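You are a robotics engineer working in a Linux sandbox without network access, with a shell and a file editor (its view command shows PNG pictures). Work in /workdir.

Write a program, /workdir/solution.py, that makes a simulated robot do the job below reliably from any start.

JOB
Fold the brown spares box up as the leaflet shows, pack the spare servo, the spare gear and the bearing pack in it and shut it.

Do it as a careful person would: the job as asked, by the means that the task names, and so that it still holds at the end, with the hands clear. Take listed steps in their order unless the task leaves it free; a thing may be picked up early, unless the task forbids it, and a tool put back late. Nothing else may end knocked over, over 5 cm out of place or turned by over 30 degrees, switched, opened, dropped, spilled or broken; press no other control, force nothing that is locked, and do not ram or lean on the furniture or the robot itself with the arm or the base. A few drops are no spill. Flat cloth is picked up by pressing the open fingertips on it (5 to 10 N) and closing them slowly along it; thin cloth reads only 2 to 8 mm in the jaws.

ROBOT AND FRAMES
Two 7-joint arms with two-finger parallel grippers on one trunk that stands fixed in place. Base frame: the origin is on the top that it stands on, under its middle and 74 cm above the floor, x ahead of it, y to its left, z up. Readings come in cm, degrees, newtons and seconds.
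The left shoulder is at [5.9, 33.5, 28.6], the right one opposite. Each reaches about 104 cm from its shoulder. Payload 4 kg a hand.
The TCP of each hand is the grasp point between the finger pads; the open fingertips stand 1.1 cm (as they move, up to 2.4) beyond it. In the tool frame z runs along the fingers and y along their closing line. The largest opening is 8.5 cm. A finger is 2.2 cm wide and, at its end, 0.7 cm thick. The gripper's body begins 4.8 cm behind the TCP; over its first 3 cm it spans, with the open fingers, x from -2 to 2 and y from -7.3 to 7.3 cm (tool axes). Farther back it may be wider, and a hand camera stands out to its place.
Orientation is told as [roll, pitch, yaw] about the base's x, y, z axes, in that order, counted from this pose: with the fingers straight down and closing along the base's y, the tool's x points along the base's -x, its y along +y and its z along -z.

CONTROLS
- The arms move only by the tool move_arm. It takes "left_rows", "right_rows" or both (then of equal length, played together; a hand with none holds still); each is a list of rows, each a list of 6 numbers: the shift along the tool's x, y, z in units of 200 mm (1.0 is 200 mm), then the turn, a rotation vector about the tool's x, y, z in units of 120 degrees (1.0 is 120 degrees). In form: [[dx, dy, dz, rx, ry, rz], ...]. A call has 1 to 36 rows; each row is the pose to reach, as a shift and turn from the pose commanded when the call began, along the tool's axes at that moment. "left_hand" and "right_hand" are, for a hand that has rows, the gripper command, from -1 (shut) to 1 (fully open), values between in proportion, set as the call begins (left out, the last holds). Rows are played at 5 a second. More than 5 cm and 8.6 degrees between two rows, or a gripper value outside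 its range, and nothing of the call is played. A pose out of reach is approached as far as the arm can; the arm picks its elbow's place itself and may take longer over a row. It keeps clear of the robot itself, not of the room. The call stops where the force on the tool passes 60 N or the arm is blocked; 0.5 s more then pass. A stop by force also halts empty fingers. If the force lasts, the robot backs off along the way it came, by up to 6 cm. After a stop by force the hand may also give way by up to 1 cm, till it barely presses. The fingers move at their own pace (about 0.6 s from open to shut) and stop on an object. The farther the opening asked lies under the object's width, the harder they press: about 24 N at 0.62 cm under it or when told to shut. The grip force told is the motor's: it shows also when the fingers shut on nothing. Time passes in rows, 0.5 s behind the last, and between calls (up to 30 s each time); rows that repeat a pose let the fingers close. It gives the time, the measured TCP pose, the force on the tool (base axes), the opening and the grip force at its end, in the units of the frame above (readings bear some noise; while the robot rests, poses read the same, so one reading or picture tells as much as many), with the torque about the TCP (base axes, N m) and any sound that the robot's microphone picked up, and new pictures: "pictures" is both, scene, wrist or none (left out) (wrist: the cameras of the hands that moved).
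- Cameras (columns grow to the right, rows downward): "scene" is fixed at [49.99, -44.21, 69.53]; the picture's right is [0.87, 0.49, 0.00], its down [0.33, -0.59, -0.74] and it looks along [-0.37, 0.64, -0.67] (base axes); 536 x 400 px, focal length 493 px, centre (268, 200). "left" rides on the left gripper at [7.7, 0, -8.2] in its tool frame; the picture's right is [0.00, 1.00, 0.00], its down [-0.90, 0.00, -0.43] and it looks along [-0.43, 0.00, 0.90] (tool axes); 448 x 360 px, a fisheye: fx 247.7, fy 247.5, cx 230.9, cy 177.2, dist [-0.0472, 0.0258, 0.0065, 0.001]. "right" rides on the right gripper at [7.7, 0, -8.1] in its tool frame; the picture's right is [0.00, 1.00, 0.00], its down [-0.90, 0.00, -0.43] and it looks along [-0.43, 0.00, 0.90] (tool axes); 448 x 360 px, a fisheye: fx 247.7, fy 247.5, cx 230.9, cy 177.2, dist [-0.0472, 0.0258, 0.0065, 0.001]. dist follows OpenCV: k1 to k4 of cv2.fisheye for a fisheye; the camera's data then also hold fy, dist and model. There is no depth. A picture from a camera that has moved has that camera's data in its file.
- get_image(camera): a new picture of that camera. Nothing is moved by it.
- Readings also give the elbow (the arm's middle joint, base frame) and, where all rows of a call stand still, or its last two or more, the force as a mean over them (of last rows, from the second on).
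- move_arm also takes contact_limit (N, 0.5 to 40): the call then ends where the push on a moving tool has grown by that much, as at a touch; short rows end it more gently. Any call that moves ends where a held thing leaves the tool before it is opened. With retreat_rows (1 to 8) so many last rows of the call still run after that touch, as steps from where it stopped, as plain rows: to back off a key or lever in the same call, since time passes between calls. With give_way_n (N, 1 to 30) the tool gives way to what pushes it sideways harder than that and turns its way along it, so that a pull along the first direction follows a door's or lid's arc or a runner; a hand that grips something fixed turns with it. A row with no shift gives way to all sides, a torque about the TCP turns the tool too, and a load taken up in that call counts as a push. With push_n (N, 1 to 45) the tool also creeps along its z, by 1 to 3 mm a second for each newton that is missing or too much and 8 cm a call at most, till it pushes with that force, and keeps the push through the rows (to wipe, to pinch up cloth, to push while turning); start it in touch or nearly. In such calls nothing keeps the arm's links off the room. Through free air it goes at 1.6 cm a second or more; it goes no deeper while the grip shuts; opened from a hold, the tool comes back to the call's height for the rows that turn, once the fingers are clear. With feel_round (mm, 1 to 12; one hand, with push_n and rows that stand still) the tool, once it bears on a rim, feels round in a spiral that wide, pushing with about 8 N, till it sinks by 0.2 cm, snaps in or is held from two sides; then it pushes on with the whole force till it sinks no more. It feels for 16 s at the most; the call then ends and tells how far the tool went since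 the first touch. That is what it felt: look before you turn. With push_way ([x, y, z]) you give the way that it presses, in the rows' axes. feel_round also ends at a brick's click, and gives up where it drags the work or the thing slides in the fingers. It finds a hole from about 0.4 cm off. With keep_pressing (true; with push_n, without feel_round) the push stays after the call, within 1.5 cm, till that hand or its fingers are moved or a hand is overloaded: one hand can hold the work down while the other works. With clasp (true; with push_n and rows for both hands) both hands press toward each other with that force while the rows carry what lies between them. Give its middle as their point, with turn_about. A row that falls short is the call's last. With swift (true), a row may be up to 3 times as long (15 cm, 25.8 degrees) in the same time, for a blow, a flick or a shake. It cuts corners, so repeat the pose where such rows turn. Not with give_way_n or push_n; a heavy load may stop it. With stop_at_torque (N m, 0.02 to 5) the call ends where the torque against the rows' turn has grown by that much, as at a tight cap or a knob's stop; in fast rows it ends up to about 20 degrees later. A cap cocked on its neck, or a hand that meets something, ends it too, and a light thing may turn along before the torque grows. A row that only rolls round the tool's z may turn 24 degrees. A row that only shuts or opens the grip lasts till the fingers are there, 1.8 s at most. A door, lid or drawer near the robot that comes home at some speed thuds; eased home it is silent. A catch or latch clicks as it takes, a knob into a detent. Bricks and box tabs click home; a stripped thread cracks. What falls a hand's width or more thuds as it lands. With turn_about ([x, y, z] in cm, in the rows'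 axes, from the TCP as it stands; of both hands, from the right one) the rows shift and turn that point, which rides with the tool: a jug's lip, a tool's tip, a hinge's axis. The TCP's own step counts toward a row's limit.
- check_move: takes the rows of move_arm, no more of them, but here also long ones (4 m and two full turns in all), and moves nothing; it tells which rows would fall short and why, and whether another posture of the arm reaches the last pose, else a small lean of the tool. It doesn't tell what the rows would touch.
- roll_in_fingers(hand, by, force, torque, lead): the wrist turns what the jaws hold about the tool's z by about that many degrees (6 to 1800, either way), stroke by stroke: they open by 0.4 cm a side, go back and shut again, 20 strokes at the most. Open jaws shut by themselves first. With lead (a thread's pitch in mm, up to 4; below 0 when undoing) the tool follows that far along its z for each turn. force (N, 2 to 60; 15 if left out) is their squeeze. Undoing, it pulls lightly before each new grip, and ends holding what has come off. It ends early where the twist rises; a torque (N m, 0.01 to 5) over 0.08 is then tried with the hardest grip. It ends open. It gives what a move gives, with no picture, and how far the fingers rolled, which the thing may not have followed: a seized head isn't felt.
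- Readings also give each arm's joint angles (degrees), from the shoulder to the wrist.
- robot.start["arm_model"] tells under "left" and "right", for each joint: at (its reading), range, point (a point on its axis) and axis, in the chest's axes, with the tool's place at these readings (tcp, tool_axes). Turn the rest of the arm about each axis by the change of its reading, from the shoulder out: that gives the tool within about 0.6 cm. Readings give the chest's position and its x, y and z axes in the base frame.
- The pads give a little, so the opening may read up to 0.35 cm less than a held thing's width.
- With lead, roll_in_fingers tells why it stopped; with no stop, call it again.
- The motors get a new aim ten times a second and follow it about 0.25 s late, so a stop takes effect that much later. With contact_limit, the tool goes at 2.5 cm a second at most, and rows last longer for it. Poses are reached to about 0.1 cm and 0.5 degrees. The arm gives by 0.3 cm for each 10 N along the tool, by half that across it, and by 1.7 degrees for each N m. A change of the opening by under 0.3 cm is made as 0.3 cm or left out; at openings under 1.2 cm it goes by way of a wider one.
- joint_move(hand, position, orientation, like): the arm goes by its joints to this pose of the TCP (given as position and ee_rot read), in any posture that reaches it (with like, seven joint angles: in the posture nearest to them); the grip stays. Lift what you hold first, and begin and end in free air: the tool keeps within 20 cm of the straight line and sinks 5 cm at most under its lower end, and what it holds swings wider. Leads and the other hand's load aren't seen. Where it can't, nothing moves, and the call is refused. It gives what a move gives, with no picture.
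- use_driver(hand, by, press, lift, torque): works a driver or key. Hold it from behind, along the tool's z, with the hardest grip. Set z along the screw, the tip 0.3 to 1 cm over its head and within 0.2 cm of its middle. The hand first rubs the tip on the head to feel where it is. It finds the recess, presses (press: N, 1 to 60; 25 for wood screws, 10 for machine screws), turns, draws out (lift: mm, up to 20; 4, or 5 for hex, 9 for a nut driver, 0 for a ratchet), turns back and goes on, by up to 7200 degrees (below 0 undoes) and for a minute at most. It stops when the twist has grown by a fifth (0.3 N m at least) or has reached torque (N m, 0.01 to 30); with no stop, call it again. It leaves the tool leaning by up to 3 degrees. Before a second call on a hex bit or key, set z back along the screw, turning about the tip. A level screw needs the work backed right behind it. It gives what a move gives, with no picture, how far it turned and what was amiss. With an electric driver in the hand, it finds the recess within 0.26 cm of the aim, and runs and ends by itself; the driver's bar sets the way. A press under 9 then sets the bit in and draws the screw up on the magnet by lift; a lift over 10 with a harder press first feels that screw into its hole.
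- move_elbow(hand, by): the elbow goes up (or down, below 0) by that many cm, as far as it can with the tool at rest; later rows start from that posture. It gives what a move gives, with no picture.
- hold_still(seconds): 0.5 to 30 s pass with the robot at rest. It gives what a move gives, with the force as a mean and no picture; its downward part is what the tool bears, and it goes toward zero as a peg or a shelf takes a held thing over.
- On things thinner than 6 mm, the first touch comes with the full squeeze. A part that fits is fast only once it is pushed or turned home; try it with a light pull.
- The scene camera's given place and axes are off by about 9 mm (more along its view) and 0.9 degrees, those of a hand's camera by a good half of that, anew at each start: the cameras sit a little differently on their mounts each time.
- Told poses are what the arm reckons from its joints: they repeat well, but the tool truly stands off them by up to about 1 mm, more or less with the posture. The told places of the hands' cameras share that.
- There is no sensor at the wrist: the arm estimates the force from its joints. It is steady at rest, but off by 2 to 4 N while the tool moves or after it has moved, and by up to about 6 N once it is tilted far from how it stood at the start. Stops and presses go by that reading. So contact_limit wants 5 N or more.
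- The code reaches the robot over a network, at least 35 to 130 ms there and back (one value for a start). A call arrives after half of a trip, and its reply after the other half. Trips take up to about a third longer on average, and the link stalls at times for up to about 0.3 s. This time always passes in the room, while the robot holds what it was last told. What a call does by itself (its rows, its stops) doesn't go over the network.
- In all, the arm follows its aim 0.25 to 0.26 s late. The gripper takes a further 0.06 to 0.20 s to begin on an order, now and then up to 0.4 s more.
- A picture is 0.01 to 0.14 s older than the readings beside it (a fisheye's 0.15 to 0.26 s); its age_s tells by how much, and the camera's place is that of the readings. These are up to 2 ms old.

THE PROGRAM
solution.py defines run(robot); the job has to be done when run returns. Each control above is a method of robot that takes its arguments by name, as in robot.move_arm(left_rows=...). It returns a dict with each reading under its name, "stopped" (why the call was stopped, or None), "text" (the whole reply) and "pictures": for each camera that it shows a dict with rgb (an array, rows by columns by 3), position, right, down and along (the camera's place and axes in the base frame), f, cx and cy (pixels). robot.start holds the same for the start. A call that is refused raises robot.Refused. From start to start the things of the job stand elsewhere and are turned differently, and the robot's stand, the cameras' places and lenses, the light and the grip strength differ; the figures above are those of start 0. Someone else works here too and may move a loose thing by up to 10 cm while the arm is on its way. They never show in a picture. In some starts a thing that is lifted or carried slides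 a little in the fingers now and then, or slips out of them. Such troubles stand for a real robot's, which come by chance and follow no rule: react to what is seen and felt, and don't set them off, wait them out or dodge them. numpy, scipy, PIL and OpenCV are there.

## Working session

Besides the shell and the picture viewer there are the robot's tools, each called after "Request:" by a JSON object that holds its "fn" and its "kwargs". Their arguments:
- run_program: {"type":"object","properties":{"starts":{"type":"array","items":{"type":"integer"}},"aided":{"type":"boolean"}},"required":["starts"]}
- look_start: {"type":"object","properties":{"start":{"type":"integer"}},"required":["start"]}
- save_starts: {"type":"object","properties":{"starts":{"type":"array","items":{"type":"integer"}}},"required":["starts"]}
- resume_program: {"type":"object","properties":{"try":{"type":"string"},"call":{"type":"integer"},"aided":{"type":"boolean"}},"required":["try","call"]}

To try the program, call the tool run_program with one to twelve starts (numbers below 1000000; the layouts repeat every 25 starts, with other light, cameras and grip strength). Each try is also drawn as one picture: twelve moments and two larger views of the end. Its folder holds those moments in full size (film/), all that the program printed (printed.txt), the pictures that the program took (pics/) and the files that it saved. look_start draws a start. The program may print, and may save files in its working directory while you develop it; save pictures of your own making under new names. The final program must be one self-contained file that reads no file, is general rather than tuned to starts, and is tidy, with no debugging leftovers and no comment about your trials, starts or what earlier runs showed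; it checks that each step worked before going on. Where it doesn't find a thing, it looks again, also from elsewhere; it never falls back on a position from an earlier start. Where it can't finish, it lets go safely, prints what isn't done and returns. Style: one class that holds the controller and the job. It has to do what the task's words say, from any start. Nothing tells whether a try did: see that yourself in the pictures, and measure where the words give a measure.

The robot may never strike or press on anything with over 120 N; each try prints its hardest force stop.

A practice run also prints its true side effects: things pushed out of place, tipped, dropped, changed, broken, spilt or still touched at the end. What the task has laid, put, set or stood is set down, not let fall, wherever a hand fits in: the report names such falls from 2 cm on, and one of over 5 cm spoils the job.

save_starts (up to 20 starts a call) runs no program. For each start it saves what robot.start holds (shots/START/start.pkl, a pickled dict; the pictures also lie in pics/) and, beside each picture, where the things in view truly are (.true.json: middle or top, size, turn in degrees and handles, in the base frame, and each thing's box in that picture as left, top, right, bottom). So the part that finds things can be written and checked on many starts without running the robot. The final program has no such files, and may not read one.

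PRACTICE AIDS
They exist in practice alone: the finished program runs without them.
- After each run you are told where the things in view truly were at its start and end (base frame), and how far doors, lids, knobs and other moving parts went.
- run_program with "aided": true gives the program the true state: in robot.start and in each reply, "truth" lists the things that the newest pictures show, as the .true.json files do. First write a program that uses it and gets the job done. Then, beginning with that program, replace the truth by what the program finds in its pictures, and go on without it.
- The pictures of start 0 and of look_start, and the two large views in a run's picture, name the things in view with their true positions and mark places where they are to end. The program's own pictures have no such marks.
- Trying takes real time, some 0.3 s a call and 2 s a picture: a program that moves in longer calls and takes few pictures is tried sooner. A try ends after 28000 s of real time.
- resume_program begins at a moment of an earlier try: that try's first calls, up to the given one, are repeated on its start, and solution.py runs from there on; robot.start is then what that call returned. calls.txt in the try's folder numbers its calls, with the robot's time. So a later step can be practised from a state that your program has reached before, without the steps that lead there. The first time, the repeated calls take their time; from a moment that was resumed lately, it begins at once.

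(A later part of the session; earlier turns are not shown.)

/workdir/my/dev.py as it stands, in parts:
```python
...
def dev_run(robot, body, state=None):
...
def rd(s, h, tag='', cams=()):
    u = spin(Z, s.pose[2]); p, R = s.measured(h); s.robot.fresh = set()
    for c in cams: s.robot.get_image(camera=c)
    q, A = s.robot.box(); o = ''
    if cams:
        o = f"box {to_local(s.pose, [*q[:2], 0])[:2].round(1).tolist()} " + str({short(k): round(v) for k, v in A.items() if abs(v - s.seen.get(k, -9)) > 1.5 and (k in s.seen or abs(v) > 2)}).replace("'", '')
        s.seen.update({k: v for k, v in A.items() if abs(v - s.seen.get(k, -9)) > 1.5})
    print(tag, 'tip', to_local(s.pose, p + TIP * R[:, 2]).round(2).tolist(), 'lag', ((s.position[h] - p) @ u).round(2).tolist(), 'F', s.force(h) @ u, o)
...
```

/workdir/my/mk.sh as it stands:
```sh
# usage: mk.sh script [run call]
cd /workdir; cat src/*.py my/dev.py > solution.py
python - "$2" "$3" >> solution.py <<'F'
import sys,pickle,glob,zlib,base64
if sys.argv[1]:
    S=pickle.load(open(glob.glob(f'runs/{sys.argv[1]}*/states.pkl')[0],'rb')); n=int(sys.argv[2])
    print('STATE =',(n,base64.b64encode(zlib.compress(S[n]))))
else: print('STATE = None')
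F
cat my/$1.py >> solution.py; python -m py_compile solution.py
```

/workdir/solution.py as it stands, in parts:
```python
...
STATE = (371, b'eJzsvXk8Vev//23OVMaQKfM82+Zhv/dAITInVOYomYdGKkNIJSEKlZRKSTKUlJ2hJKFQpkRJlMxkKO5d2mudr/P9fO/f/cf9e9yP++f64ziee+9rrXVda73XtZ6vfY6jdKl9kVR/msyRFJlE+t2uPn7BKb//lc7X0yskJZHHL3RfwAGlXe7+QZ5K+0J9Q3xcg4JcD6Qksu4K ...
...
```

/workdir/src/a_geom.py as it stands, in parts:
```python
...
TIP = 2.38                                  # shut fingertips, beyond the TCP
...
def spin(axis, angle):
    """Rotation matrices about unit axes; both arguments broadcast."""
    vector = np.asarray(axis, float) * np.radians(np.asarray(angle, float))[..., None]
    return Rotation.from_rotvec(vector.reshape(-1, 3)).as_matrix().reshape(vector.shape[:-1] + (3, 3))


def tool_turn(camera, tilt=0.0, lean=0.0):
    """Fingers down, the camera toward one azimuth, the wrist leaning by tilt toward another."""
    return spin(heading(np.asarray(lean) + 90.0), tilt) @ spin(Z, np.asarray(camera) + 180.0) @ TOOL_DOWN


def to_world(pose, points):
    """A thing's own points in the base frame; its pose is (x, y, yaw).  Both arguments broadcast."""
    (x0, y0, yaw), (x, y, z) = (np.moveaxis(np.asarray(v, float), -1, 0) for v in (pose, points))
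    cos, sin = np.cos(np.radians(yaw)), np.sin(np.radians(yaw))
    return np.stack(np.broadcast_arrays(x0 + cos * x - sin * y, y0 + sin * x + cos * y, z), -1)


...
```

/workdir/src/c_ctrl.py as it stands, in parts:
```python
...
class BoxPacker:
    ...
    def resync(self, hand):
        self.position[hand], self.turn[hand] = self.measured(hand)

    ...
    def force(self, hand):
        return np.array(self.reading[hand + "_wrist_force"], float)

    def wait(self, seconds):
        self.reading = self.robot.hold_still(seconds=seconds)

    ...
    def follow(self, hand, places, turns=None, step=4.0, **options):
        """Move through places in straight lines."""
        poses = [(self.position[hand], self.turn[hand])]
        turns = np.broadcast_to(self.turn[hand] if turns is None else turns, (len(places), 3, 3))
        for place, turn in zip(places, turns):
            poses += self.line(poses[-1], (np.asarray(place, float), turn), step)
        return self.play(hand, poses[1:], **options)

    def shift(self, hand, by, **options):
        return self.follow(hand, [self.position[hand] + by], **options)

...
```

Request:
{"fn": "resume_program", "kwargs": {"try": "057_start22", "call": 385, "aided": true}}

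```text
start 22: the program ran to its end; ended at 725 s after 50 calls; force stops 0; side effects: spares box is still touched; spares box inner is still touched; picture: runs/058_start22/film.png
truly, at the start (base frame, cm): brown spares box middle [25.5, -21.3, 0.2], turned 12.0 degrees; spare servo middle [25.2, -60.3, 1.0], turned 97.0 degrees; brown spares box inside top [25.4, -21.1, 0.3], turned 12.0 degrees; spare gear middle [26.5, -52.2, 1.0], turned 30.0 degrees; bearing pack middle [26.1, 18.0, 1.1], turned -119.0 degrees; brown spares box inner wall middle [28.7, -36.5, 0.2], turned to 0.0 degrees (shut 90.0, open 0.0); brown spares box right front ear middle [39.4, -28.8, 0.2], turned to -0.0 degrees (shut 90.0, open 0.0); brown spares box wall top middle [28.1, -33.8, 0.2], turned to -0.0 degrees (shut 90.0, open 0.0); brown spares box front wall middle [27.5, -31.1, 0.2], turned to -0.0 degrees (shut 90.0, open 0.0); brown spares box right back ear middle [35.2, -9.0, 0.2], turned to 0.0 degrees (shut 90.0, open 0.0); brown spares box right lid wing middle [32.1, 0.5, 0.2], turned to 0.0 degrees (shut 90.0, open 0.0); brown spares box right side middle [37.3, -18.8, 0.2], turned to 0.0 degrees (shut 90.0, open 0.0); brown spares box left front ear middle [15.8, -33.8, 0.2], turned to -0.0 degrees (shut 90.0, open 0.0); brown spares box back wall middle [23.4, -11.4, 0.2], turned to -0.0 degrees (shut 90.0, open 0.0); brown spares box lid middle [21.4, -2.1, 0.2], turned to 0.0 degrees (shut 90.0, open 0.0)
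truly, at the end (base frame, cm): brown spares box middle [31.4, -2.4, 0.1], turned 10.0 degrees; spare servo middle [25.2, -60.3, 1.0], turned 97.0 degrees; brown spares box inside top [31.3, -2.3, 0.3], turned 10.0 degrees; spare gear middle [26.5, -52.2, 1.0], turned 30.0 degrees; bearing pack middle [2.0, 14.0, 1.1], turned -60.0 degrees; brown spares box inner wall middle [32.5, -9.1, 5.3], turned to 100.5 degrees (shut 90.0, open 0.0); brown spares box wall top middle [32.9, -11.4, 5.1], turned to 9.7 degrees (shut 90.0, open 0.0); brown spares box front wall middle [32.7, -10.7, 2.5], turned to 73.0 degrees (shut 90.0, open 0.0); brown spares box back wall middle [29.7, 7.5, 0.1], turned to 0.3 degrees (shut 90.0, open 0.0); brown spares box right back ear middle [37.3, 6.0, 2.8], turned to 89.7 degrees (shut 90.0, open 0.0); brown spares box left front ear middle [25.7, -10.8, 2.9], turned to 90.0 degrees (shut 90.0, open 0.0); brown spares box right front ear middle [39.5, -8.5, 2.9], turned to 90.3 degrees (shut 90.0, open 0.0); brown spares box right side middle [41.1, -0.8, 2.5], turned to 83.7 degrees (shut 90.0, open 0.0); brown spares box left side middle [21.6, -4.1, 2.5], turned to 83.7 degrees (shut 90.0, open 0.0); brown spares box lid middle [28.1, 16.9, 0.2], turned to -0.2 degrees (shut 90.0, open 0.0); brown spares box right lid wing middle [38.9, 19.0, 0.2], turned to 0.2 degrees (shut 90.0, open 0.0)
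truly, parts that move: brown spares box inner wall turns from 90 (shut) to 0 (open) degrees: 0 at the start, 0 to 118.5 on the way, 100.5 at the end; brown spares box right front ear turns from 90 (shut) to 0 (open) degrees: -0 at the start, -10.4 to 152.8 on the way, 90.3 at the end; brown spares box wall top turns from 90 (shut) to 0 (open) degrees: -0 at the start, -1.2 to 11.9 on the way, 9.7 at the end; brown spares box front wall turns from 90 (shut) to 0 (open) degrees: -0 at the start, -12 to 91 on the way, 73 at the end; brown spares box right back ear turns from 90 (shut) to 0 (open) degrees: 0 at the start, -10.4 to 151 on the way, 89.7 at the end; brown spares box right lid wing turns from 90 (shut) to 0 (open) degrees: 0 at the start, 0 to 0.3 on the way, 0.2 at the end; brown spares box right side turns from 90 (shut) to 0 (open) degrees: 0 at the start, 0 to 139.5 on the way, 83.7 at the end; brown spares box left front ear turns from 90 (shut) to 0 (open) degrees: -0 at the start, -7.2 to 152 on the way, 90 at the end
[[0.0, -1.0, 0.0], [-1.0, -0.0, 0.0], [0.0, -0.0, -1.0]]
hold tip [0.07, 4.51, 0.49] lag [0.0, 0.0, 0.0] F [-5.8  8.4 45. ] 
start tip [0.05, -5.14, 6.93] lag [0.0, 0.0, 0.0] F [ 1.1 -4.9  5.1] box [0.0, 0.0] {iw: 66, wt: 6, fw: 91, rbe: 90, lbe: 90, rfe: 92, lfe: 92, rs: 77, ls: 77}
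0 tip [0.01, -5.2, 6.78] lag [0.03, -0.12, 0.15] F [ 0.3 -0.2  1.5] box [0.0, 0.0] {iw: 69, fw: 89}
1 tip [0.01, -5.34, 6.8] lag [0.03, -0.19, 0.13] F [-1.3 -0.7  1.9] box [0.0, 0.0] {}
2 tip [0.06, -5.53, 6.84] lag [-0.01, -0.2, 0.09] F [-0.9 -1.   2.4] box [0.0, 0.0] {iw: 71, fw: 86}
3 tip [0.01, -5.79, 6.83] lag [0.04, -0.14, 0.1] F [0.7 0.1 1.4] box [0.0, 0.0] {iw: 73, fw: 83}
4 tip [0.01, -6.03, 6.82] lag [0.04, -0.09, 0.11] F [-0.2 -0.9 -0.2] box [0.0, 0.0] {fw: 81}
5 tip [0.0, -6.13, 6.8] lag [0.05, -0.19, 0.13] F [-0.5 -1.4  0.7] box [0.0, 0.0] {iw: 76}
6 tip [0.08, -6.38, 6.83] lag [-0.02, -0.15, 0.1] F [ 1.5 -1.3  0.8] box [0.0, 0.0] {fw: 78}
7 tip [-0.02, -6.58, 6.83] lag [0.07, -0.15, 0.1] F [ 0.2 -1.2  1.3] box [0.0, 0.0] {iw: 77, fw: 76}
0 tip [-0.04, -6.55, 6.58] lag [0.09, -0.17, 0.1] F [ 1.6 -0.8  1.5] box [0.0, 0.0] {iw: 81}
1 tip [-0.02, -6.6, 6.38] lag [0.07, -0.12, 0.05] F [ 0.9 -1.   1.7] box [0.0, 0.0] {iw: 85, wt: 8, fw: 75}
2 tip [0.01, -6.56, 6.06] lag [0.04, -0.17, 0.12] F [ 1.1 -0.6  3.7] box [0.0, 0.0] {iw: 89}
3 tip [-0.0, -6.53, 6.01] lag [0.05, -0.19, -0.08] F [ 0.4 -0.9  7.7] box [0.0, 0.0] {}
4 tip [-0.02, -6.41, 5.93] lag [0.07, -0.3, -0.25] F [-1.2 -0.5  9.9] box [0.0, 0.0] {}
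5 tip [0.0, -6.3, 5.84] lag [0.05, -0.4, -0.41] F [-3.1  0.7 12.3] box [0.0, 0.0] {iw: 91, fw: 77, rfe: 94, lfe: 94}
6 tip [0.01, -6.63, 5.51] lag [0.04, -0.11, -0.33] F [-1.  -1.  12.5] box [0.1, -0.0] {iw: 98, fw: 73, rfe: 91, lfe: 90, rs: 82, ls: 82}
7 tip [0.01, -6.63, 5.39] lag [0.04, -0.11, -0.46] F [-1.4 -1.9 17. ] box [0.1, -0.0] {iw: 100}
FINISHED
t=725 calls=50 real=26
```

```bash
cd /workdir; cat > my/x1.py <<'E'
def body(b):
    h = 'right'; u = spin(Z, b.pose[2]); C = ('scene', h)
    b.resync(h); b.resync('left'); R = u @ tool_turn(-90)
    for y, z in [(-3.0, 5.5), (-2.8, 4.4), (-3.1, 3.3), (-3.4, 2.85), (-3.7, 2.4), (-4.1, 2.1), (-4.5, 1.8), (-4.85,1.65), (-5.2, 1.5), (-5.5,1.45), (-5.8, 1.4)]:
        b.follow(h, [to_world(b.pose, [0, y, z - 0.12 + TIP])], R, step=0.4); rd(b, h, (y, z), C)
        if np.linalg.norm(b.force(h)) > 40: break
def run(robot): dev_run(robot, body, STATE)
E
sh my/mk.sh x1 057 371; for r in 027 028 029 030; do echo $r; cut -c1-200 runs/$r*/printed.txt | grep -v '^ *$' | tail -24; done
```

```text
027
 TRUE [25.7 -5.9  7. ] 0 {'left back ear': 80.6, 'left front ear': 81.6, 'left side': 76.6, 'right back ear': 81.8, 'right side': 77.6}
plan 5.6 right [-0. -1.  0.] [-0.21  0.   -0.98] hold [0.6 4.6 2.9] [ 0.97 -0.03 -0.24] [-0.24 -0.24 -0.94]
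hold left t 304.4 box [0.59 4.6  2.73] lag [0. 0. 0.] F [-3.7  6.5 35.8] op 0.0 j3 -24.8 dq 39
edge right t 312.6 box [  0.45 -18.94   2.44] lag [0. 0. 0.] F [ 0.3 -3.2 -0.7] op 0.0 j3 9.4 dq 13
0 right t 313.4 box [  0.45 -18.92   2.41] lag [-0.    0.28  0.01] F [ -0.7 -10.3   0.2] op 0.0 j3 9.8 dq 13
10 right t 314.7 box [  0.46 -18.89   3.16] lag [-0.02  0.3   0.12] F [  0.5 -10.   -0.1] op 0.0 j3 10.7 dq 13
 TRUE [25.7 -6.   7. ] 0 {'front wall': 2.8, 'inner wall': 1.4, 'wall top': 1.7}
20 right t 316.2 box [  0.46 -18.63   4.06] lag [-0.01  0.34  0.06] F [  0.1 -12.2  -1.5] op 0.0 j3 11.6 dq 13
 TRUE [25.7 -6.   7. ] 0 {'front wall': 4.7, 'inner wall': 4.6, 'wall top': 5.0}
30 right t 317.6 box [  0.46 -18.38   4.91] lag [-0.01  0.43  0.  ] F [  0.6 -13.4  -0.1] op 0.0 j3 12.3 dq 12
 TRUE [25.7 -6.   7. ] 0 {'front wall': 5.8, 'inner wall': 8.5, 'wall top': 9.1}
40 right t 319.1 box [  0.46 -17.98   5.69] lag [-0.    0.5  -0.06] F [  0.4 -14.3   2.5] op 0.0 j3 12.8 dq 12
 TRUE [25.7 -6.   7. ] 0 {'inner wall': 13.8, 'wall top': 14.3}
50 right t 320.6 box [  0.49 -17.13   6.35] lag [-0.03  0.24 -0.09] F [-0.4 -9.4  2.8] op 0.0 j3 12.9 dq 11
 TRUE [25.7 -6.   7. ] 0 {'front wall': 1.0, 'inner wall': 15.5, 'wall top': 32.6}
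60 right t 322.1 box [  0.48 -16.39   6.85] lag [-0.02  0.24 -0.16] F [-0.1 -9.8  4.9] op 0.0 j3 13.0 dq 11
 TRUE [25.7 -6.   7. ] 0 {'front wall': -0.1, 'wall top': 44.2}
80 right t 324.3 box [  0.49 -14.74   7.52] lag [-0.03  0.22 -0.6 ] F [-1.8 -9.6 16.9] op 0.0 j3 12.7 dq 10
 TRUE [25.7 -6.   7. ] 0 {'inner wall': 16.6, 'wall top': 63.3}
100 right t 326.6 box [  0.49 -12.93   7.61] lag [-0.03 -0.06 -0.74] F [-1.4 -0.7 20.5] op 0.0 j3 12.0 dq 9
 TRUE [25.7 -6.   7. ] 0 {'wall top': 83.2}
120 right t 328.9 box [  0.52 -11.61   6.49] lag [-0.06  0.05 -0.09] F [ 1.9 -3.5  1.4] op 0.0 j3 11.4 dq 9
 TRUE [25.7 -6.   7. ] 0 {'inner wall': 14.3, 'wall top': 105.7}
released TRUE [25.7 -6.   7. ] 0 {'front wall': 1.1, 'inner wall': 5.9, 'wall top': 59.2}
028
released TRUE [25.7 -6.   7. ] 0 {'front wall': 42.6, 'inner wall': 3.4, 'left front ear': 81.7, 'right front ear': 81.3, 'wall top': 32.1}
 right t 363.4 box [ 0.51 -5.04  9.27] lag [-0.01  0.04 -0.04] F [ 0.2 -3.4  0.8] op 0.0 j3 1.3 dq 1
 TRUE [25.8 -6.   7. ] 0 {'front wall': 87.4, 'inner wall': 8.7, 'left front ear': 102.3, 'left side': 78.5, 'right front ear': 101.1, 'right side': 79.3, 'wall top': 60.7}
(-3.6, 5.7) right t 365.0 box [ 0.47 -3.82  8.27] lag [ 0.03  0.22 -0.24] F [ 0.2 -5.7  6.6] op 0.0 j3 1.1 dq 1
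 TRUE [25.8 -6.   7. ] 0 {'front wall': 92.5, 'inner wall': 16.3, 'left front ear': 111.6, 'left side': 82.6, 'right front ear': 110.0, 'right side': 82.9, 'wall top': 63.3}
(-3.0, 4.8) right t 366.3 box [ 0.54 -3.26  7.66] lag [-0.04  0.26 -0.53] F [ 0.5 -8.5 13.2] op 0.0 j3 1.1 dq 1
 TRUE [25.8 -6.   7. ] 0 {'inner wall': 25.8, 'left side': 84.6, 'right side': 84.7}
(-2.8, 4.0) right t 367.6 box [ 0.56 -3.2   7.4 ] lag [-0.07  0.4  -1.07] F [ -1.3 -12.5  28.5] op 0.0 j3 0.2 dq 0
 TRUE [25.8 -6.   7. ] 0 {'left side': 86.4, 'right side': 86.3, 'wall top': 67.5}
(-3.1, 3.1) right t 368.8 box [ 0.55 -3.22  7.17] lag [-0.06  0.12 -1.74] F [-4.1 -7.6 45. ] op 0.0 j3 0.2 dq 0
 TRUE [25.8 -6.   7. ] 0 {'inner wall': 32.8, 'left side': 87.6, 'right side': 87.3, 'wall top': 64.6}
(-3.7, 2.3) right t 370.1 box [ 0.5 -3.6  4.7] lag [-0.   -0.1  -0.07] F [-0.  -0.2  1.9] op 0.0 j3 -0.9 dq 1
 TRUE [25.8 -6.   7. ] 0 {'front wall': 88.0, 'inner wall': 45.0, 'left front ear': 89.5, 'left side': 89.7, 'right front ear': 89.5, 'right side': 89.7, 'wall top': 94.6}
(-4.5, 1.7) right t 371.3 box [ 0.49 -4.31  4.15] lag [ 0.01 -0.19 -0.12] F [-0.6  3.2  1.4] op 0.0 j3 -1.2 dq 1
 TRUE [25.8 -6.   7. ] 0 {'inner wall': 57.0, 'wall top': 96.5}
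(-5.2, 1.3) right t 372.6 box [ 0.54 -4.66  3.98] lag [-0.04 -0.54 -0.35] F [-2.5  9.9  6.8] op 0.0 j3 -1.5 dq 2
 TRUE [25.8 -6.1  7. ] 0 {'inner wall': 61.9}
(-5.8, 1.2) right t 373.7 box [ 0.64 -4.95  4.01] lag [-0.15 -0.85 -0.48] F [-1.6 15.3 10.8] op 0.0 j3 -1.7 dq 2
 TRUE [25.9 -6.4  7. ] 0 {}
(-6.3, 1.2) right t 374.9 box [ 0.78 -5.15  4.04] lag [-0.28 -1.15 -0.51] F [-0.3 24.2  8. ] op 0.0 j3 -2.0 dq 2
 TRUE [26.1 -6.8  8. ] 0 {}
(-6.7, 1.2) right t 376.2 box [ 0.77 -5.31  4.14] lag [-0.27 -1.4  -0.61] F [-3.4 30.4 10.9] op 0.0 j3 -2.3 dq 2
 TRUE [26.3 -7.3  8. ] 0 {'inner wall': 63.9}
released TRUE [26.4 -7.3  9. ] 0 {'front wall': 51.5, 'inner wall': 36.7, 'left front ear': 81.7, 'left side': 79.2, 'right front ear': 81.3, 'right side': 80.7, 'wall top': 51.8}
029
 TRUE [25.8 -6.   7. ] 0 {'front wall': 88.0, 'inner wall': 45.0, 'left front ear': 89.5, 'left side': 89.7, 'right back ear': 81.7, 'right front ear': 89.5, 'right side': 89.7, 'wall top': 94.7}
(-3.5, 1.3) right t 372.1 box [ 0.56 -3.45  3.64] lag [-0.07 -0.05 -0.01] F [ 1.  -0.6  3.4] op 0.0 j3 -1.1 dq 1
 TRUE [25.8 -6.   7. ] 0 {'inner wall': 50.1, 'left back ear': 80.6, 'wall top': 97.1}
(-3.4, 0.7) right t 373.6 box [ 0.56 -3.35  2.98] lag [-0.06 -0.05  0.05] F [0.  0.9 0.6] op 0.0 j3 -1.3 dq 1
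 TRUE [25.8 -6.   7. ] 0 {}
(-4.2, 0.6) right t 375.2 box [ 0.54 -4.05  2.71] lag [-0.05 -0.15  0.22] F [ 0.5  6.7 -1.3] op 0.0 j3 -1.6 dq 2
 TRUE [25.8 -6.1  7. ] 0 {'inner wall': 58.6}
(-4.7, 0.8) right t 376.7 box [ 0.58 -4.36  2.95] lag [-0.09 -0.34  0.18] F [0.5 9.  0. ] op 0.0 j3 -1.6 dq 2
 TRUE [25.9 -6.2  7. ] 0 {'inner wall': 62.5}
(-5.2, 1.0) right t 378.2 box [ 0.57 -4.69  3.32] lag [-0.08 -0.51  0.01] F [-0.4 14.1 -1.3] op 0.0 j3 -1.7 dq 2
 TRUE [26.  -6.5  7. ] 0 {}
(-5.7, 1.2) right t 379.8 box [ 0.65 -4.88  3.56] lag [-0.16 -0.82 -0.03] F [ 0.4 18.9 -1.4] op 0.0 j3 -1.9 dq 2
 TRUE [26.1 -6.9  8. ] 0 {'inner wall': 64.5, 'wall top': 95.1}
(-6.1, 1.3) right t 381.5 box [ 0.67 -5.21  3.78] lag [-0.18 -0.89 -0.15] F [-0.8 22.3  1.7] op 0.0 j3 -1.9 dq 2
 TRUE [26.3 -7.1  8. ] 0 {'inner wall': 81.2, 'wall top': 83.9}
(-6.5, 1.3) right t 383.0 box [ 0.61 -5.46  3.89] lag [-0.11 -1.05 -0.26] F [-0.9 24.3  3.5] op 0.0 j3 -1.8 dq 2
 TRUE [26.3 -7.3  9. ] 0 {'inner wall': 93.5, 'wall top': 76.1}
(-6.7, 1.0) right t 384.2 box [ 0.61 -5.44  3.85] lag [-0.11 -1.28 -0.52] F [-3.8 28.8 12.1] op 0.0 j3 -2.0 dq 2
 TRUE [26.4 -7.3  9. ] 0 {'inner wall': 96.8, 'wall top': 74.3}
(-6.7, 0.6) right t 385.5 box [ 0.55 -5.47  3.73] lag [-0.06 -1.24 -0.8 ] F [-3.8 27.2 19.3] op 0.0 j3 -1.8 dq 2
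 TRUE [26.4 -7.4  9. ] 0 {'inner wall': 98.2}
released TRUE [26.4 -7.3  9. ] 0 {'front wall': 51.5, 'inner wall': 57.5, 'left front ear': 82.4, 'left side': 81.2, 'right front ear': 81.8, 'right side': 81.5, 'wall top': 51.5}
030
 TRUE [26.  -6.4  8. ] 0 {'front wall': 90.6, 'inner wall': 121.7, 'left back ear': 80.5, 'left side': 87.6, 'right back ear': 81.7, 'right front ear': 89.9, 'right side': 87.6, 'wall top': 54.9}
 right t 371.2 box [ 0.59 -5.7   3.81] lag [0. 0. 0.] F [0.2 8.6 2.5] op 0.0 j3 -1.5 dq 1
0 right t 374.0 box [ 0.69 -6.11  3.84] lag [-0.09 -0.43 -0.03] F [-1.  17.   0.9] op 0.0 j3 -1.4 dq 1
 TRUE [26.2 -6.7  8. ] 0 {'wall top': 56.0}
1 right t 375.4 box [ 0.57 -5.97  3.83] lag [-0.14 -0.7  -0.02] F [ 1.6 23.2 -1.5] op 0.0 j3 -1.3 dq 1
 TRUE [26.3 -6.9  8. ] 0 {}
2 right t 376.9 box [ 0.54 -6.09  3.9 ] lag [-0.17 -0.82 -0.09] F [-0.2 26.6  0.8] op 0.0 j3 -1.3 dq 1
 TRUE [26.4 -7.2  8. ] 0 {}
3 right t 378.4 box [ 0.53 -6.09  3.89] lag [-0.22 -0.96 -0.08] F [-1.2 30.6  1.3] op 0.0 j3 -1.2 dq 1
 TRUE [26.4 -7.5  8. ] 0 {}
4 right t 379.8 box [ 0.59 -6.17  3.88] lag [-0.24 -1.03 -0.07] F [-0.1 29.9  0.7] op 0.0 j3 -1.1 dq 1
 TRUE [26.5 -7.9  7. ] 0 {}
5 right t 381.3 box [ 0.68 -6.24  3.89] lag [-0.25 -1.   -0.08] F [-1.2 31.6  0.7] op 0.0 j3 -1.0 dq 1
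 TRUE [26.6 -8.4  7. ] 0 {}
6 right t 382.8 box [ 0.69 -6.13  3.98] lag [-0.29 -1.05 -0.17] F [-0.3 30.6  1.8] op 0.0 j3 -1.0 dq 1
 TRUE [26.7 -8.7  8. ] 0 {'wall top': 58.7}
7 right t 384.2 box [ 0.57 -6.29  3.96] lag [-0.35 -1.03 -0.15] F [ 0.3 32.4  4.2] op 0.0 j3 -0.9 dq 1
 TRUE [26.8 -9.1  8. ] 0 {}
8 right t 385.7 box [ 0.55 -6.41  3.99] lag [-0.38 -0.95 -0.18] F [ 1.2 31.   4.9] op 0.0 j3 -0.8 dq 1
 TRUE [26.8 -9.7  8. ] 0 {}
 TRUE [26.8 -9.7  8. ] 0 {}
released TRUE [26.8 -9.5  8. ] 0 {'front wall': 52.2, 'inner wall': 71.4, 'left front ear': 81.7, 'left side': 79.2, 'right front ear': 81.3, 'right side': 80.7, 'wall top': 33.2}
```

Request:
{"fn": "resume_program", "kwargs": {"try": "057_start22", "call": 385, "aided": true}}

```text
start 22: the program ran to its end; ended at 717 s after 33 calls; force stops 0; side effects: spares box is still touched; spares box inner is still touched; picture: runs/059_start22/film.png
truly, at the start (base frame, cm): brown spares box middle [25.5, -21.3, 0.2], turned 12.0 degrees; spare servo middle [25.2, -60.3, 1.0], turned 97.0 degrees; brown spares box inside top [25.4, -21.1, 0.3], turned 12.0 degrees; spare gear middle [26.5, -52.2, 1.0], turned 30.0 degrees; bearing pack middle [26.1, 18.0, 1.1], turned -119.0 degrees; brown spares box inner wall middle [28.7, -36.5, 0.2], turned to 0.0 degrees (shut 90.0, open 0.0); brown spares box right front ear middle [39.4, -28.8, 0.2], turned to -0.0 degrees (shut 90.0, open 0.0); brown spares box wall top middle [28.1, -33.8, 0.2], turned to -0.0 degrees (shut 90.0, open 0.0); brown spares box front wall middle [27.5, -31.1, 0.2], turned to -0.0 degrees (shut 90.0, open 0.0); brown spares box right back ear middle [35.2, -9.0, 0.2], turned to 0.0 degrees (shut 90.0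, open 0.0); brown spares box right lid wing middle [32.1, 0.5, 0.2], turned to 0.0 degrees (shut 90.0, open 0.0); brown spares box right side middle [37.3, -18.8, 0.2], turned to 0.0 degrees (shut 90.0, open 0.0); brown spares box left front ear middle [15.8, -33.8, 0.2], turned to -0.0 degrees (shut 90.0, open 0.0); brown spares box back wall middle [23.4, -11.4, 0.2], turned to -0.0 degrees (shut 90.0, open 0.0); brown spares box lid middle [21.4, -2.1, 0.2], turned to 0.0 degrees (shut 90.0, open 0.0)
truly, at the end (base frame, cm): brown spares box middle [31.3, -2.5, 0.1], turned 10.0 degrees; spare servo middle [25.2, -60.3, 1.0], turned 97.0 degrees; brown spares box inside top [31.3, -2.3, 0.3], turned 10.0 degrees; spare gear middle [26.5, -52.2, 1.0], turned 30.0 degrees; bearing pack middle [2.0, 14.0, 1.1], turned -60.0 degrees; brown spares box inner wall middle [32.5, -9.0, 3.1], turned to 122.5 degrees (shut 90.0, open 0.0); brown spares box front wall middle [32.6, -10.0, 2.6], turned to 90.4 degrees (shut 90.0, open 0.0); brown spares box wall top middle [32.6, -9.7, 5.2], turned to 46.1 degrees (shut 90.0, open 0.0); brown spares box back wall middle [29.7, 7.5, 0.1], turned to 0.3 degrees (shut 90.0, open 0.0); brown spares box right back ear middle [37.1, 5.9, 2.7], turned to 89.7 degrees (shut 90.0, open 0.0); brown spares box right front ear middle [39.3, -8.6, 2.7], turned to 89.8 degrees (shut 90.0, open 0.0); brown spares box left front ear middle [25.8, -10.8, 2.7], turned to 89.8 degrees (shut 90.0, open 0.0); brown spares box left back ear middle [23.2, 3.6, 2.7], turned to 89.8 degrees (shut 90.0, open 0.0); brown spares box right side middle [41.0, -0.8, 2.6], turned to 87.2 degrees (shut 90.0, open 0.0); brown spares box left side middle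 [21.7, -4.1, 2.6], turned to 87.2 degrees (shut 90.0, open 0.0); brown spares box lid middle [28.1, 16.9, 0.2], turned to -0.1 degrees (shut 90.0, open 0.0)
truly, parts that move: brown spares box inner wall turns from 90 (shut) to 0 (open) degrees: 0 at the start, 0 to 122.5 on the way, 122.5 at the end; brown spares box right front ear turns from 90 (shut) to 0 (open) degrees: -0 at the start, -0 to 92.7 on the way, 89.8 at the end; brown spares box wall top turns from 90 (shut) to 0 (open) degrees: -0 at the start, -0 to 46.1 on the way, 46.1 at the end; brown spares box front wall turns from 90 (shut) to 0 (open) degrees: -0 at the start, -0 to 91 on the way, 90.4 at the end; brown spares box right back ear turns from 90 (shut) to 0 (open) degrees: 0 at the start, 0 to 89.8 on the way, 89.7 at the end; brown spares box right lid wing turns from 90 (shut) to 0 (open) degrees: 0 at the start, 0 to 0.3 on the way, 0.3 at the end; brown spares box right side turns from 90 (shut) to 0 (open) degrees: 0 at the start, 0 to 87.2 on the way, 87.2 at the end; brown spares box left front ear turns from 90 (shut) to 0 (open) degrees: -0 at the start, -0 to 92.4 on the way, 89.8 at the end
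(-3.0, 5.5) tip [-0.0, -2.97, 5.55] lag [0.01, -0.04, -0.17] F [ 0.5 -6.   8. ] box [0.0, 0.0] {iw: 83, wt: 9, fw: 91, rbe: 90, rfe: 93, lfe: 92, rs: 78, ls: 78, lbe: 90}
(-2.8, 4.4) tip [0.07, -2.74, 4.97] lag [-0.06, -0.07, -0.69] F [-1.8 -6.6 19.3] box [0.0, 0.0] {iw: 92}
(-3.1, 3.3) tip [0.08, -2.8, 4.23] lag [-0.06, -0.3, -1.05] F [-1.8 -4.8 26. ] box [0.0, 0.0] {iw: 100, wt: 13, rs: 81, ls: 81}
(-3.4, 2.85) tip [0.1, -2.85, 3.69] lag [-0.08, -0.54, -0.96] F [-1.6 -0.7 24.4] box [0.0, 0.0] {iw: 104, wt: 16}
(-3.7, 2.4) tip [0.13, -3.02, 3.14] lag [-0.11, -0.66, -0.86] F [-0.1  1.8 22.1] box [0.0, 0.0] {iw: 107, wt: 21, rs: 83, ls: 83}
(-4.1, 2.1) tip [0.15, -3.37, 2.63] lag [-0.13, -0.7, -0.65] F [-2.5  5.  16.4] box [0.0, 0.0] {iw: 110, wt: 27, fw: 89, rfe: 90, lfe: 90}
(-4.5, 1.8) tip [0.17, -3.67, 2.15] lag [-0.14, -0.8, -0.47] F [-1.6  5.6 12.3] box [0.0, 0.0] {iw: 112, wt: 33, rs: 85, ls: 85}
(-4.85, 1.65) tip [0.18, -4.01, 1.81] lag [-0.15, -0.8, -0.28] F [1.1 7.8 6.9] box [0.0, 0.0] {iw: 114, wt: 38}
(-5.2, 1.5) tip [0.16, -4.4, 1.53] lag [-0.14, -0.77, -0.15] F [1.3 7.7 5.4] box [0.0, 0.0] {iw: 115, wt: 42}
(-5.5, 1.45) tip [0.16, -4.82, 1.31] lag [-0.14, -0.65, 0.02] F [2.5 4.7 1.6] box [-0.0, -0.1] {iw: 119, wt: 45, rs: 87, ls: 87}
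(-5.8, 1.4) tip [0.16, -5.22, 1.19] lag [-0.13, -0.55, 0.09] F [ 2.5  6.  -1.3] box [-0.0, -0.1] {iw: 122}
FINISHED
t=717 calls=33 real=18
```

```bash
cd /workdir; cat > my/x1.py <<'E'
def body(b):
    h = 'right'; u = spin(Z, b.pose[2]); C = ('scene', h)
    b.resync(h); b.resync('left'); R = u @ tool_turn(-90)
    W = [(-3.0, 5.5), (-2.8, 4.4), (-3.1, 3.3), (-3.7, 2.4), (-4.5, 1.8), (-5.2, 1.5), (-5.8, 1.4)]
    P = [to_world(b.pose, [0, y, z - 0.12 + TIP]) for y, z in W]
    st = b.follow(h, P, R, step=0.15, contact_limit=38.0); print(st, b.reading['text'][:300]); rd(b, h, 'roll', C)
    if st:
        for i in range(3): b.wait(1.0); rd(b, h, 'wait', C)
        return
    for i in range(8):
        b.shift(h, u @ [0, -0.2, 0], step=0.1); rd(b, h, i, C)
        if (b.force(h) @ u)[1] > 14: break
    for i in range(8):
        b.shift(h, u @ [0, 0, -0.25], step=0.1); rd(b, h, i, C)
        if np.linalg.norm(b.force(h)) > 48: break
def run(robot): dev_run(robot, body, STATE)
E
sh my/mk.sh x1 057 371
```

```text
(no output)
```

Request:
{"fn": "resume_program", "kwargs": {"try": "057_start22", "call": 385, "aided": true}}

```text
start 22: the program ran to its end; ended at 735 s after 46 calls; force stops 0; side effects: spares box is still touched; spares box inner is still touched; picture: runs/060_start22/film.png
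truly, at the start (base frame, cm): brown spares box middle [25.5, -21.3, 0.2], turned 12.0 degrees; spare servo middle [25.2, -60.3, 1.0], turned 97.0 degrees; brown spares box inside top [25.4, -21.1, 0.3], turned 12.0 degrees; spare gear middle [26.5, -52.2, 1.0], turned 30.0 degrees; bearing pack middle [26.1, 18.0, 1.1], turned -119.0 degrees; brown spares box inner wall middle [28.7, -36.5, 0.2], turned to 0.0 degrees (shut 90.0, open 0.0); brown spares box right front ear middle [39.4, -28.8, 0.2], turned to -0.0 degrees (shut 90.0, open 0.0); brown spares box wall top middle [28.1, -33.8, 0.2], turned to -0.0 degrees (shut 90.0, open 0.0); brown spares box front wall middle [27.5, -31.1, 0.2], turned to -0.0 degrees (shut 90.0, open 0.0); brown spares box right back ear middle [35.2, -9.0, 0.2], turned to 0.0 degrees (shut 90.0, open 0.0); brown spares box right lid wing middle [32.1, 0.5, 0.2], turned to 0.0 degrees (shut 90.0, open 0.0); brown spares box right side middle [37.3, -18.8, 0.2], turned to 0.0 degrees (shut 90.0, open 0.0); brown spares box left front ear middle [15.8, -33.8, 0.2], turned to -0.0 degrees (shut 90.0, open 0.0); brown spares box back wall middle [23.4, -11.4, 0.2], turned to -0.0 degrees (shut 90.0, open 0.0); brown spares box lid middle [21.4, -2.1, 0.2], turned to 0.0 degrees (shut 90.0, open 0.0)
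truly, at the end (base frame, cm): brown spares box middle [31.5, -2.8, 0.1], turned 9.0 degrees; spare servo middle [25.2, -60.3, 1.0], turned 97.0 degrees; brown spares box inside top [31.5, -2.6, 0.3], turned 9.0 degrees; spare gear middle [26.5, -52.2, 1.0], turned 30.0 degrees; bearing pack middle [2.0, 14.0, 1.1], turned -60.0 degrees; brown spares box inner wall middle [32.6, -9.6, 3.0], turned to 118.5 degrees (shut 90.0, open 0.0); brown spares box front wall middle [32.7, -10.4, 2.6], turned to 90.3 degrees (shut 90.0, open 0.0); brown spares box wall top middle [32.7, -10.0, 5.1], turned to 57.1 degrees (shut 90.0, open 0.0); brown spares box back wall middle [29.8, 7.1, 0.1], turned to 0.3 degrees (shut 90.0, open 0.0); brown spares box right back ear middle [37.2, 5.6, 2.6], turned to 89.7 degrees (shut 90.0, open 0.0); brown spares box right front ear middle [39.4, -8.9, 2.7], turned to 89.8 degrees (shut 90.0, open 0.0); brown spares box left front ear middle [26.0, -11.2, 2.7], turned to 89.8 degrees (shut 90.0, open 0.0); brown spares box left back ear middle [23.3, 3.3, 2.6], turned to 89.8 degrees (shut 90.0, open 0.0); brown spares box right side middle [41.1, -1.2, 2.6], turned to 87.8 degrees (shut 90.0, open 0.0); brown spares box left side middle [21.9, -4.4, 2.6], turned to 87.8 degrees (shut 90.0, open 0.0); brown spares box lid middle [28.3, 16.5, 0.2], turned to -0.2 degrees (shut 90.0, open 0.0)
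truly, parts that move: brown spares box inner wall turns from 90 (shut) to 0 (open) degrees: 0 at the start, 0 to 122.7 on the way, 118.5 at the end; brown spares box right front ear turns from 90 (shut) to 0 (open) degrees: -0 at the start, -0 to 92.4 on the way, 89.8 at the end; brown spares box wall top turns from 90 (shut) to 0 (open) degrees: -0 at the start, -0 to 57.1 on the way, 57.1 at the end; brown spares box front wall turns from 90 (shut) to 0 (open) degrees: -0 at the start, -0 to 91 on the way, 90.3 at the end; brown spares box right back ear turns from 90 (shut) to 0 (open) degrees: 0 at the start, 0 to 89.8 on the way, 89.7 at the end; brown spares box right lid wing turns from 90 (shut) to 0 (open) degrees: 0 at the start, 0 to 0.3 on the way, 0.2 at the end; brown spares box right side turns from 90 (shut) to 0 (open) degrees: 0 at the start, 0 to 87.8 on the way, 87.8 at the end; brown spares box left front ear turns from 90 (shut) to 0 (open) degrees: -0 at the start, -0 to 92 on the way, 89.8 at the end
None t: 718.2
left_position: [31.13, 2.63, 2.74]
left_ee_rot: [15.0, -13.4, -172.8]
left_wrist_force: [-6.3, 5.7, 44.2]
left_still pressing with: 45
left_torque: [-0.21, -0.05, 0.06]
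left_opening: 0.0
left_finger_force: 30.0
left_joint angles: [20.9, 41.3, -19.2, 119.5, -20.9, 21.4, -24.9]
left_elbow: [3
roll tip [0.21, -4.95, 1.33] lag [-0.18, -0.81, -0.05] F [3.  7.6 2.3] box [0.1, -0.1] {iw: 118, wt: 48, fw: 90, rbe: 90, rfe: 90, lfe: 90, rs: 87, ls: 87, lbe: 90}
0 tip [0.17, -5.38, 1.2] lag [-0.15, -0.59, 0.08] F [3.8 4.8 0.6] box [0.1, -0.1] {iw: 122}
1 tip [0.17, -5.54, 1.16] lag [-0.15, -0.63, 0.12] F [2.9 5.4 0.5] box [0.1, -0.1] {wt: 51}
2 tip [0.17, -5.73, 1.1] lag [-0.15, -0.64, 0.18] F [ 3.1  7.6 -3.2] box [0.1, -0.1] {wt: 53}
3 tip [0.16, -5.77, 1.1] lag [-0.14, -0.8, 0.18] F [ 2.2 11.3 -3.1] box [0.1, -0.2] {}
4 tip [0.17, -5.84, 1.12] lag [-0.15, -0.93, 0.16] F [ 3.3 13.2 -4. ] box [0.1, -0.2] {}
5 tip [0.18, -5.96, 1.12] lag [-0.16, -1.01, 0.16] F [ 2.9 14.5 -3.5] box [0.0, -0.3] {}
0 tip [0.19, -6.01, 1.11] lag [-0.17, -0.97, -0.08] F [ 2.1 13.4  3.5] box [0.1, -0.4] {}
1 tip [0.2, -6.02, 1.09] lag [-0.18, -0.96, -0.31] F [ 1.3 13.   8.5] box [0.1, -0.4] {wt: 55}
2 tip [0.22, -6.02, 1.09] lag [-0.2, -0.96, -0.56] F [ 0.2 12.5 12.9] box [0.1, -0.4] {iw: 120}
3 tip [0.23, -5.97, 0.55] lag [-0.2, -1.01, -0.27] F [-0.5 11.3  7.1] box [0.1, -0.4] {wt: 57}
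4 tip [0.24, -5.97, 0.36] lag [-0.21, -1.01, -0.33] F [ 1.6 12.3  6.9] box [0.1, -0.4] {}
5 tip [0.23, -5.96, 0.26] lag [-0.21, -1.02, -0.48] F [-0.8 10.5 13.3] box [0.1, -0.4] {}
6 tip [0.23, -5.97, 0.25] lag [-0.2, -1.01, -0.72] F [-1.6  9.7 18.4] box [0.1, -0.4] {}
7 tip [0.24, -5.97, 0.24] lag [-0.21, -1.01, -0.96] F [-2.6  8.8 23.4] box [0.1, -0.4] {}
FINISHED
t=735 calls=46 real=29
```

```bash
cd /workdir; cat > my/x1.py <<'E'
def body(b):
    h = 'right'; u = spin(Z, b.pose[2]); C = ('scene', h)
    b.resync(h); b.resync('left'); s = -1
    R = spin(Z, 9.0 * s) @ tool_turn(-90, 26, 90 - 90 * s)
    low = R[:, 2] * 1.07 - np.sign(R[2, 1]) * R[:, 1] * 4.95
    def go(W, **k): return b.follow(h, [to_world(b.pose, np.array([2.5 * s, y, z]) - low) for y, z in W], u @ R, **k)
    go([(-15, 11)], opening=8.5)
    go([(-14.5, 6.5), (-10.5, 7.6), (-6.7, 8.1), (-5.0, 6.9)], step=1.0); rd(b, h, 'up', C)
    for W in ([(-3.2, 5.5), (-2.9, 4.4)], [(-3.2, 3.4), (-3.8, 2.6)], [(-4.6, 2.1), (-5.4, 1.85)], [(-6.2, 1.75)], [(-6.7, 1.7)]):
        st = go(W, step=0.15, contact_limit=38.0); rd(b, h, W[-1], C)
        if st: return
    for i in range(9):
        b.shift(h, u @ [0, 0, -0.3], step=0.1); rd(b, h, i, C)
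        if np.linalg.norm(b.force(h)) > 48: break
def run(robot): dev_run(robot, body, STATE)
E
sh my/mk.sh x1 057 371
```

```text
(no output)
```

Request:
{"fn": "resume_program", "kwargs": {"try": "057_start22", "call": 384, "aided": true}}

```text
start 22: the program ran to its end; ended at 746 s after 48 calls; force stops 0; side effects: spares box is still touched; spares box roll is still touched; spares box inner is still touched; picture: runs/061_start22/film.png
truly, at the start (base frame, cm): brown spares box middle [25.5, -21.3, 0.2], turned 12.0 degrees; spare servo middle [25.2, -60.3, 1.0], turned 97.0 degrees; brown spares box inside top [25.4, -21.1, 0.3], turned 12.0 degrees; spare gear middle [26.5, -52.2, 1.0], turned 30.0 degrees; bearing pack middle [26.1, 18.0, 1.1], turned -119.0 degrees; brown spares box inner wall middle [28.7, -36.5, 0.2], turned to 0.0 degrees (shut 90.0, open 0.0); brown spares box right front ear middle [39.4, -28.8, 0.2], turned to -0.0 degrees (shut 90.0, open 0.0); brown spares box wall top middle [28.1, -33.8, 0.2], turned to -0.0 degrees (shut 90.0, open 0.0); brown spares box front wall middle [27.5, -31.1, 0.2], turned to -0.0 degrees (shut 90.0, open 0.0); brown spares box right back ear middle [35.2, -9.0, 0.2], turned to 0.0 degrees (shut 90.0, open 0.0); brown spares box right lid wing middle [32.1, 0.5, 0.2], turned to 0.0 degrees (shut 90.0, open 0.0); brown spares box right side middle [37.3, -18.8, 0.2], turned to 0.0 degrees (shut 90.0, open 0.0); brown spares box left front ear middle [15.8, -33.8, 0.2], turned to -0.0 degrees (shut 90.0, open 0.0); brown spares box back wall middle [23.4, -11.4, 0.2], turned to -0.0 degrees (shut 90.0, open 0.0); brown spares box lid middle [21.4, -2.1, 0.2],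 turned to 0.0 degrees (shut 90.0, open 0.0)
truly, at the end (base frame, cm): brown spares box middle [31.7, -2.8, 0.1], turned 11.0 degrees; spare servo middle [25.2, -60.3, 1.0], turned 97.0 degrees; brown spares box inside top [31.7, -2.6, 0.3], turned 11.0 degrees; spare gear middle [26.5, -52.2, 1.0], turned 30.0 degrees; bearing pack middle [2.0, 14.0, 1.1], turned -60.0 degrees; brown spares box inner wall middle [32.9, -9.4, 2.8], turned to 96.2 degrees (shut 90.0, open 0.0); brown spares box wall top middle [33.1, -10.1, 5.0], turned to 74.5 degrees (shut 90.0, open 0.0); brown spares box front wall middle [33.1, -10.4, 2.6], turned to 89.0 degrees (shut 90.0, open 0.0); brown spares box right front ear middle [39.7, -8.8, 2.5], turned to 89.6 degrees (shut 90.0, open 0.0); brown spares box back wall middle [29.9, 7.1, 0.2], turned to 0.3 degrees (shut 90.0, open 0.0); brown spares box right back ear middle [37.2, 5.7, 2.5], turned to 89.7 degrees (shut 90.0, open 0.0); brown spares box left back ear middle [23.5, 3.1, 2.5], turned to 89.8 degrees (shut 90.0, open 0.0); brown spares box left front ear middle [26.4, -11.3, 2.5], turned to 89.6 degrees (shut 90.0, open 0.0); brown spares box right side middle [41.2, -1.0, 2.6], turned to 90.1 degrees (shut 90.0, open 0.0); brown spares box left side middle [22.2, -4.6, 2.6], turned to 90.1 degrees (shut 90.0, open 0.0); brown spares box lid middle [28.1, 16.5, 0.2], turned to -0.3 degrees (shut 90.0, open 0.0)
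truly, parts that move: brown spares box inner wall turns from 90 (shut) to 0 (open) degrees: 0 at the start, 0 to 137.2 on the way, 96.2 at the end; brown spares box right front ear turns from 90 (shut) to 0 (open) degrees: -0 at the start, -10.4 to 152.8 on the way, 89.6 at the end; brown spares box wall top turns from 90 (shut) to 0 (open) degrees: -0 at the start, -1.2 to 74.5 on the way, 74.5 at the end; brown spares box front wall turns from 90 (shut) to 0 (open) degrees: -0 at the start, -12 to 93.5 on the way, 89 at the end; brown spares box right back ear turns from 90 (shut) to 0 (open) degrees: 0 at the start, -10.4 to 151 on the way, 89.7 at the end; brown spares box right lid wing turns from 90 (shut) to 0 (open) degrees: 0 at the start, 0 to 0.3 on the way, 0.3 at the end; brown spares box right side turns from 90 (shut) to 0 (open) degrees: 0 at the start, 0 to 139.5 on the way, 90.1 at the end; brown spares box left front ear turns from 90 (shut) to 0 (open) degrees: -0 at the start, -7.2 to 152 on the way, 89.6 at the end
    2 SHORT right hand out of reach, approached as far as the arm can: row 4 (row 4: joint 4, 7 at its end (1 is at the shoulder); short by 1.0 cm and 0.0 degrees)
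up tip [2.62, -15.34, 9.35] lag [0.0, 0.0, 0.0] F [-0.  -0.9  0.9] box [0.0, 0.0] {rbe: 90, iw: 34, lbe: 90, rs: 77, ls: 76, fw: 50, rfe: 91, lfe: 91}
(-2.9, 4.4) tip [2.19, -3.89, 5.8] lag [0.24, 0.21, -0.42] F [-3.7 -5.8 11.7] box [0.1, -0.0] {iw: 76, wt: 10, ls: 78, fw: 94, rfe: 106, lfe: 105}
(-3.8, 2.6) tip [1.71, -3.86, 4.77] lag [0.68, -0.69, -1.22] F [-15.8   7.   31.4] box [0.1, -0.1] {iw: 83, rs: 80, ls: 79}
(-5.4, 1.85) tip [2.6, -5.75, 3.11] lag [-0.14, -0.42, -0.27] F [3.2 3.8 4.1] box [0.3, -0.2] {iw: 136, wt: 12, rs: 89, ls: 89, fw: 90, rfe: 90, lfe: 90}
(-6.2, 1.75) tip [2.72, -5.96, 3.11] lag [-0.25, -0.98, -0.36] F [ 2.6 11.   4.2] box [0.4, -0.3] {wt: 15}
(-6.7, 1.7) tip [2.78, -6.11, 3.1] lag [-0.3, -1.31, -0.4] F [ 1.6 15.1  3.5] box [0.3, -0.4] {wt: 19}
0 tip [2.7, -6.22, 2.92] lag [-0.23, -1.2, -0.53] F [ 1.7 14.   5.4] box [0.3, -0.4] {wt: 23}
1 tip [2.61, -6.29, 2.7] lag [-0.14, -1.14, -0.61] F [-0.9 12.7  9.4] box [0.3, -0.5] {iw: 133, wt: 28}
2 tip [2.61, -6.34, 2.64] lag [-0.13, -1.1, -0.85] F [-0.9 12.2 16.6] box [0.3, -0.5] {wt: 31}
3 tip [2.74, -6.35, 2.51] lag [-0.23, -1.09, -1.0] F [-0.9 10.  21.5] box [0.3, -0.5] {iw: 131, wt: 34}
4 tip [2.91, -6.32, 2.36] lag [-0.38, -1.12, -1.14] F [ 0.8 10.  26. ] box [0.3, -0.5] {wt: 37}
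5 tip [3.0, -6.37, 2.24] lag [-0.45, -1.07, -1.31] F [ 1.1 10.6 28.6] box [0.3, -0.5] {iw: 128, wt: 39}
6 tip [2.99, -6.35, 2.19] lag [-0.43, -1.09, -1.55] F [-0.2  8.9 33.4] box [0.3, -0.5] {wt: 41}
7 tip [3.11, -6.3, 1.98] lag [-0.53, -1.14, -1.63] F [ 1.7  8.8 34.1] box [0.3, -0.5] {iw: 96, wt: 74}
8 tip [3.13, -6.3, 1.85] lag [-0.54, -1.14, -1.79] F [ 0.4  8.5 42. ] box [0.3, -0.5] {}
FINISHED
t=746 calls=48 real=36
```

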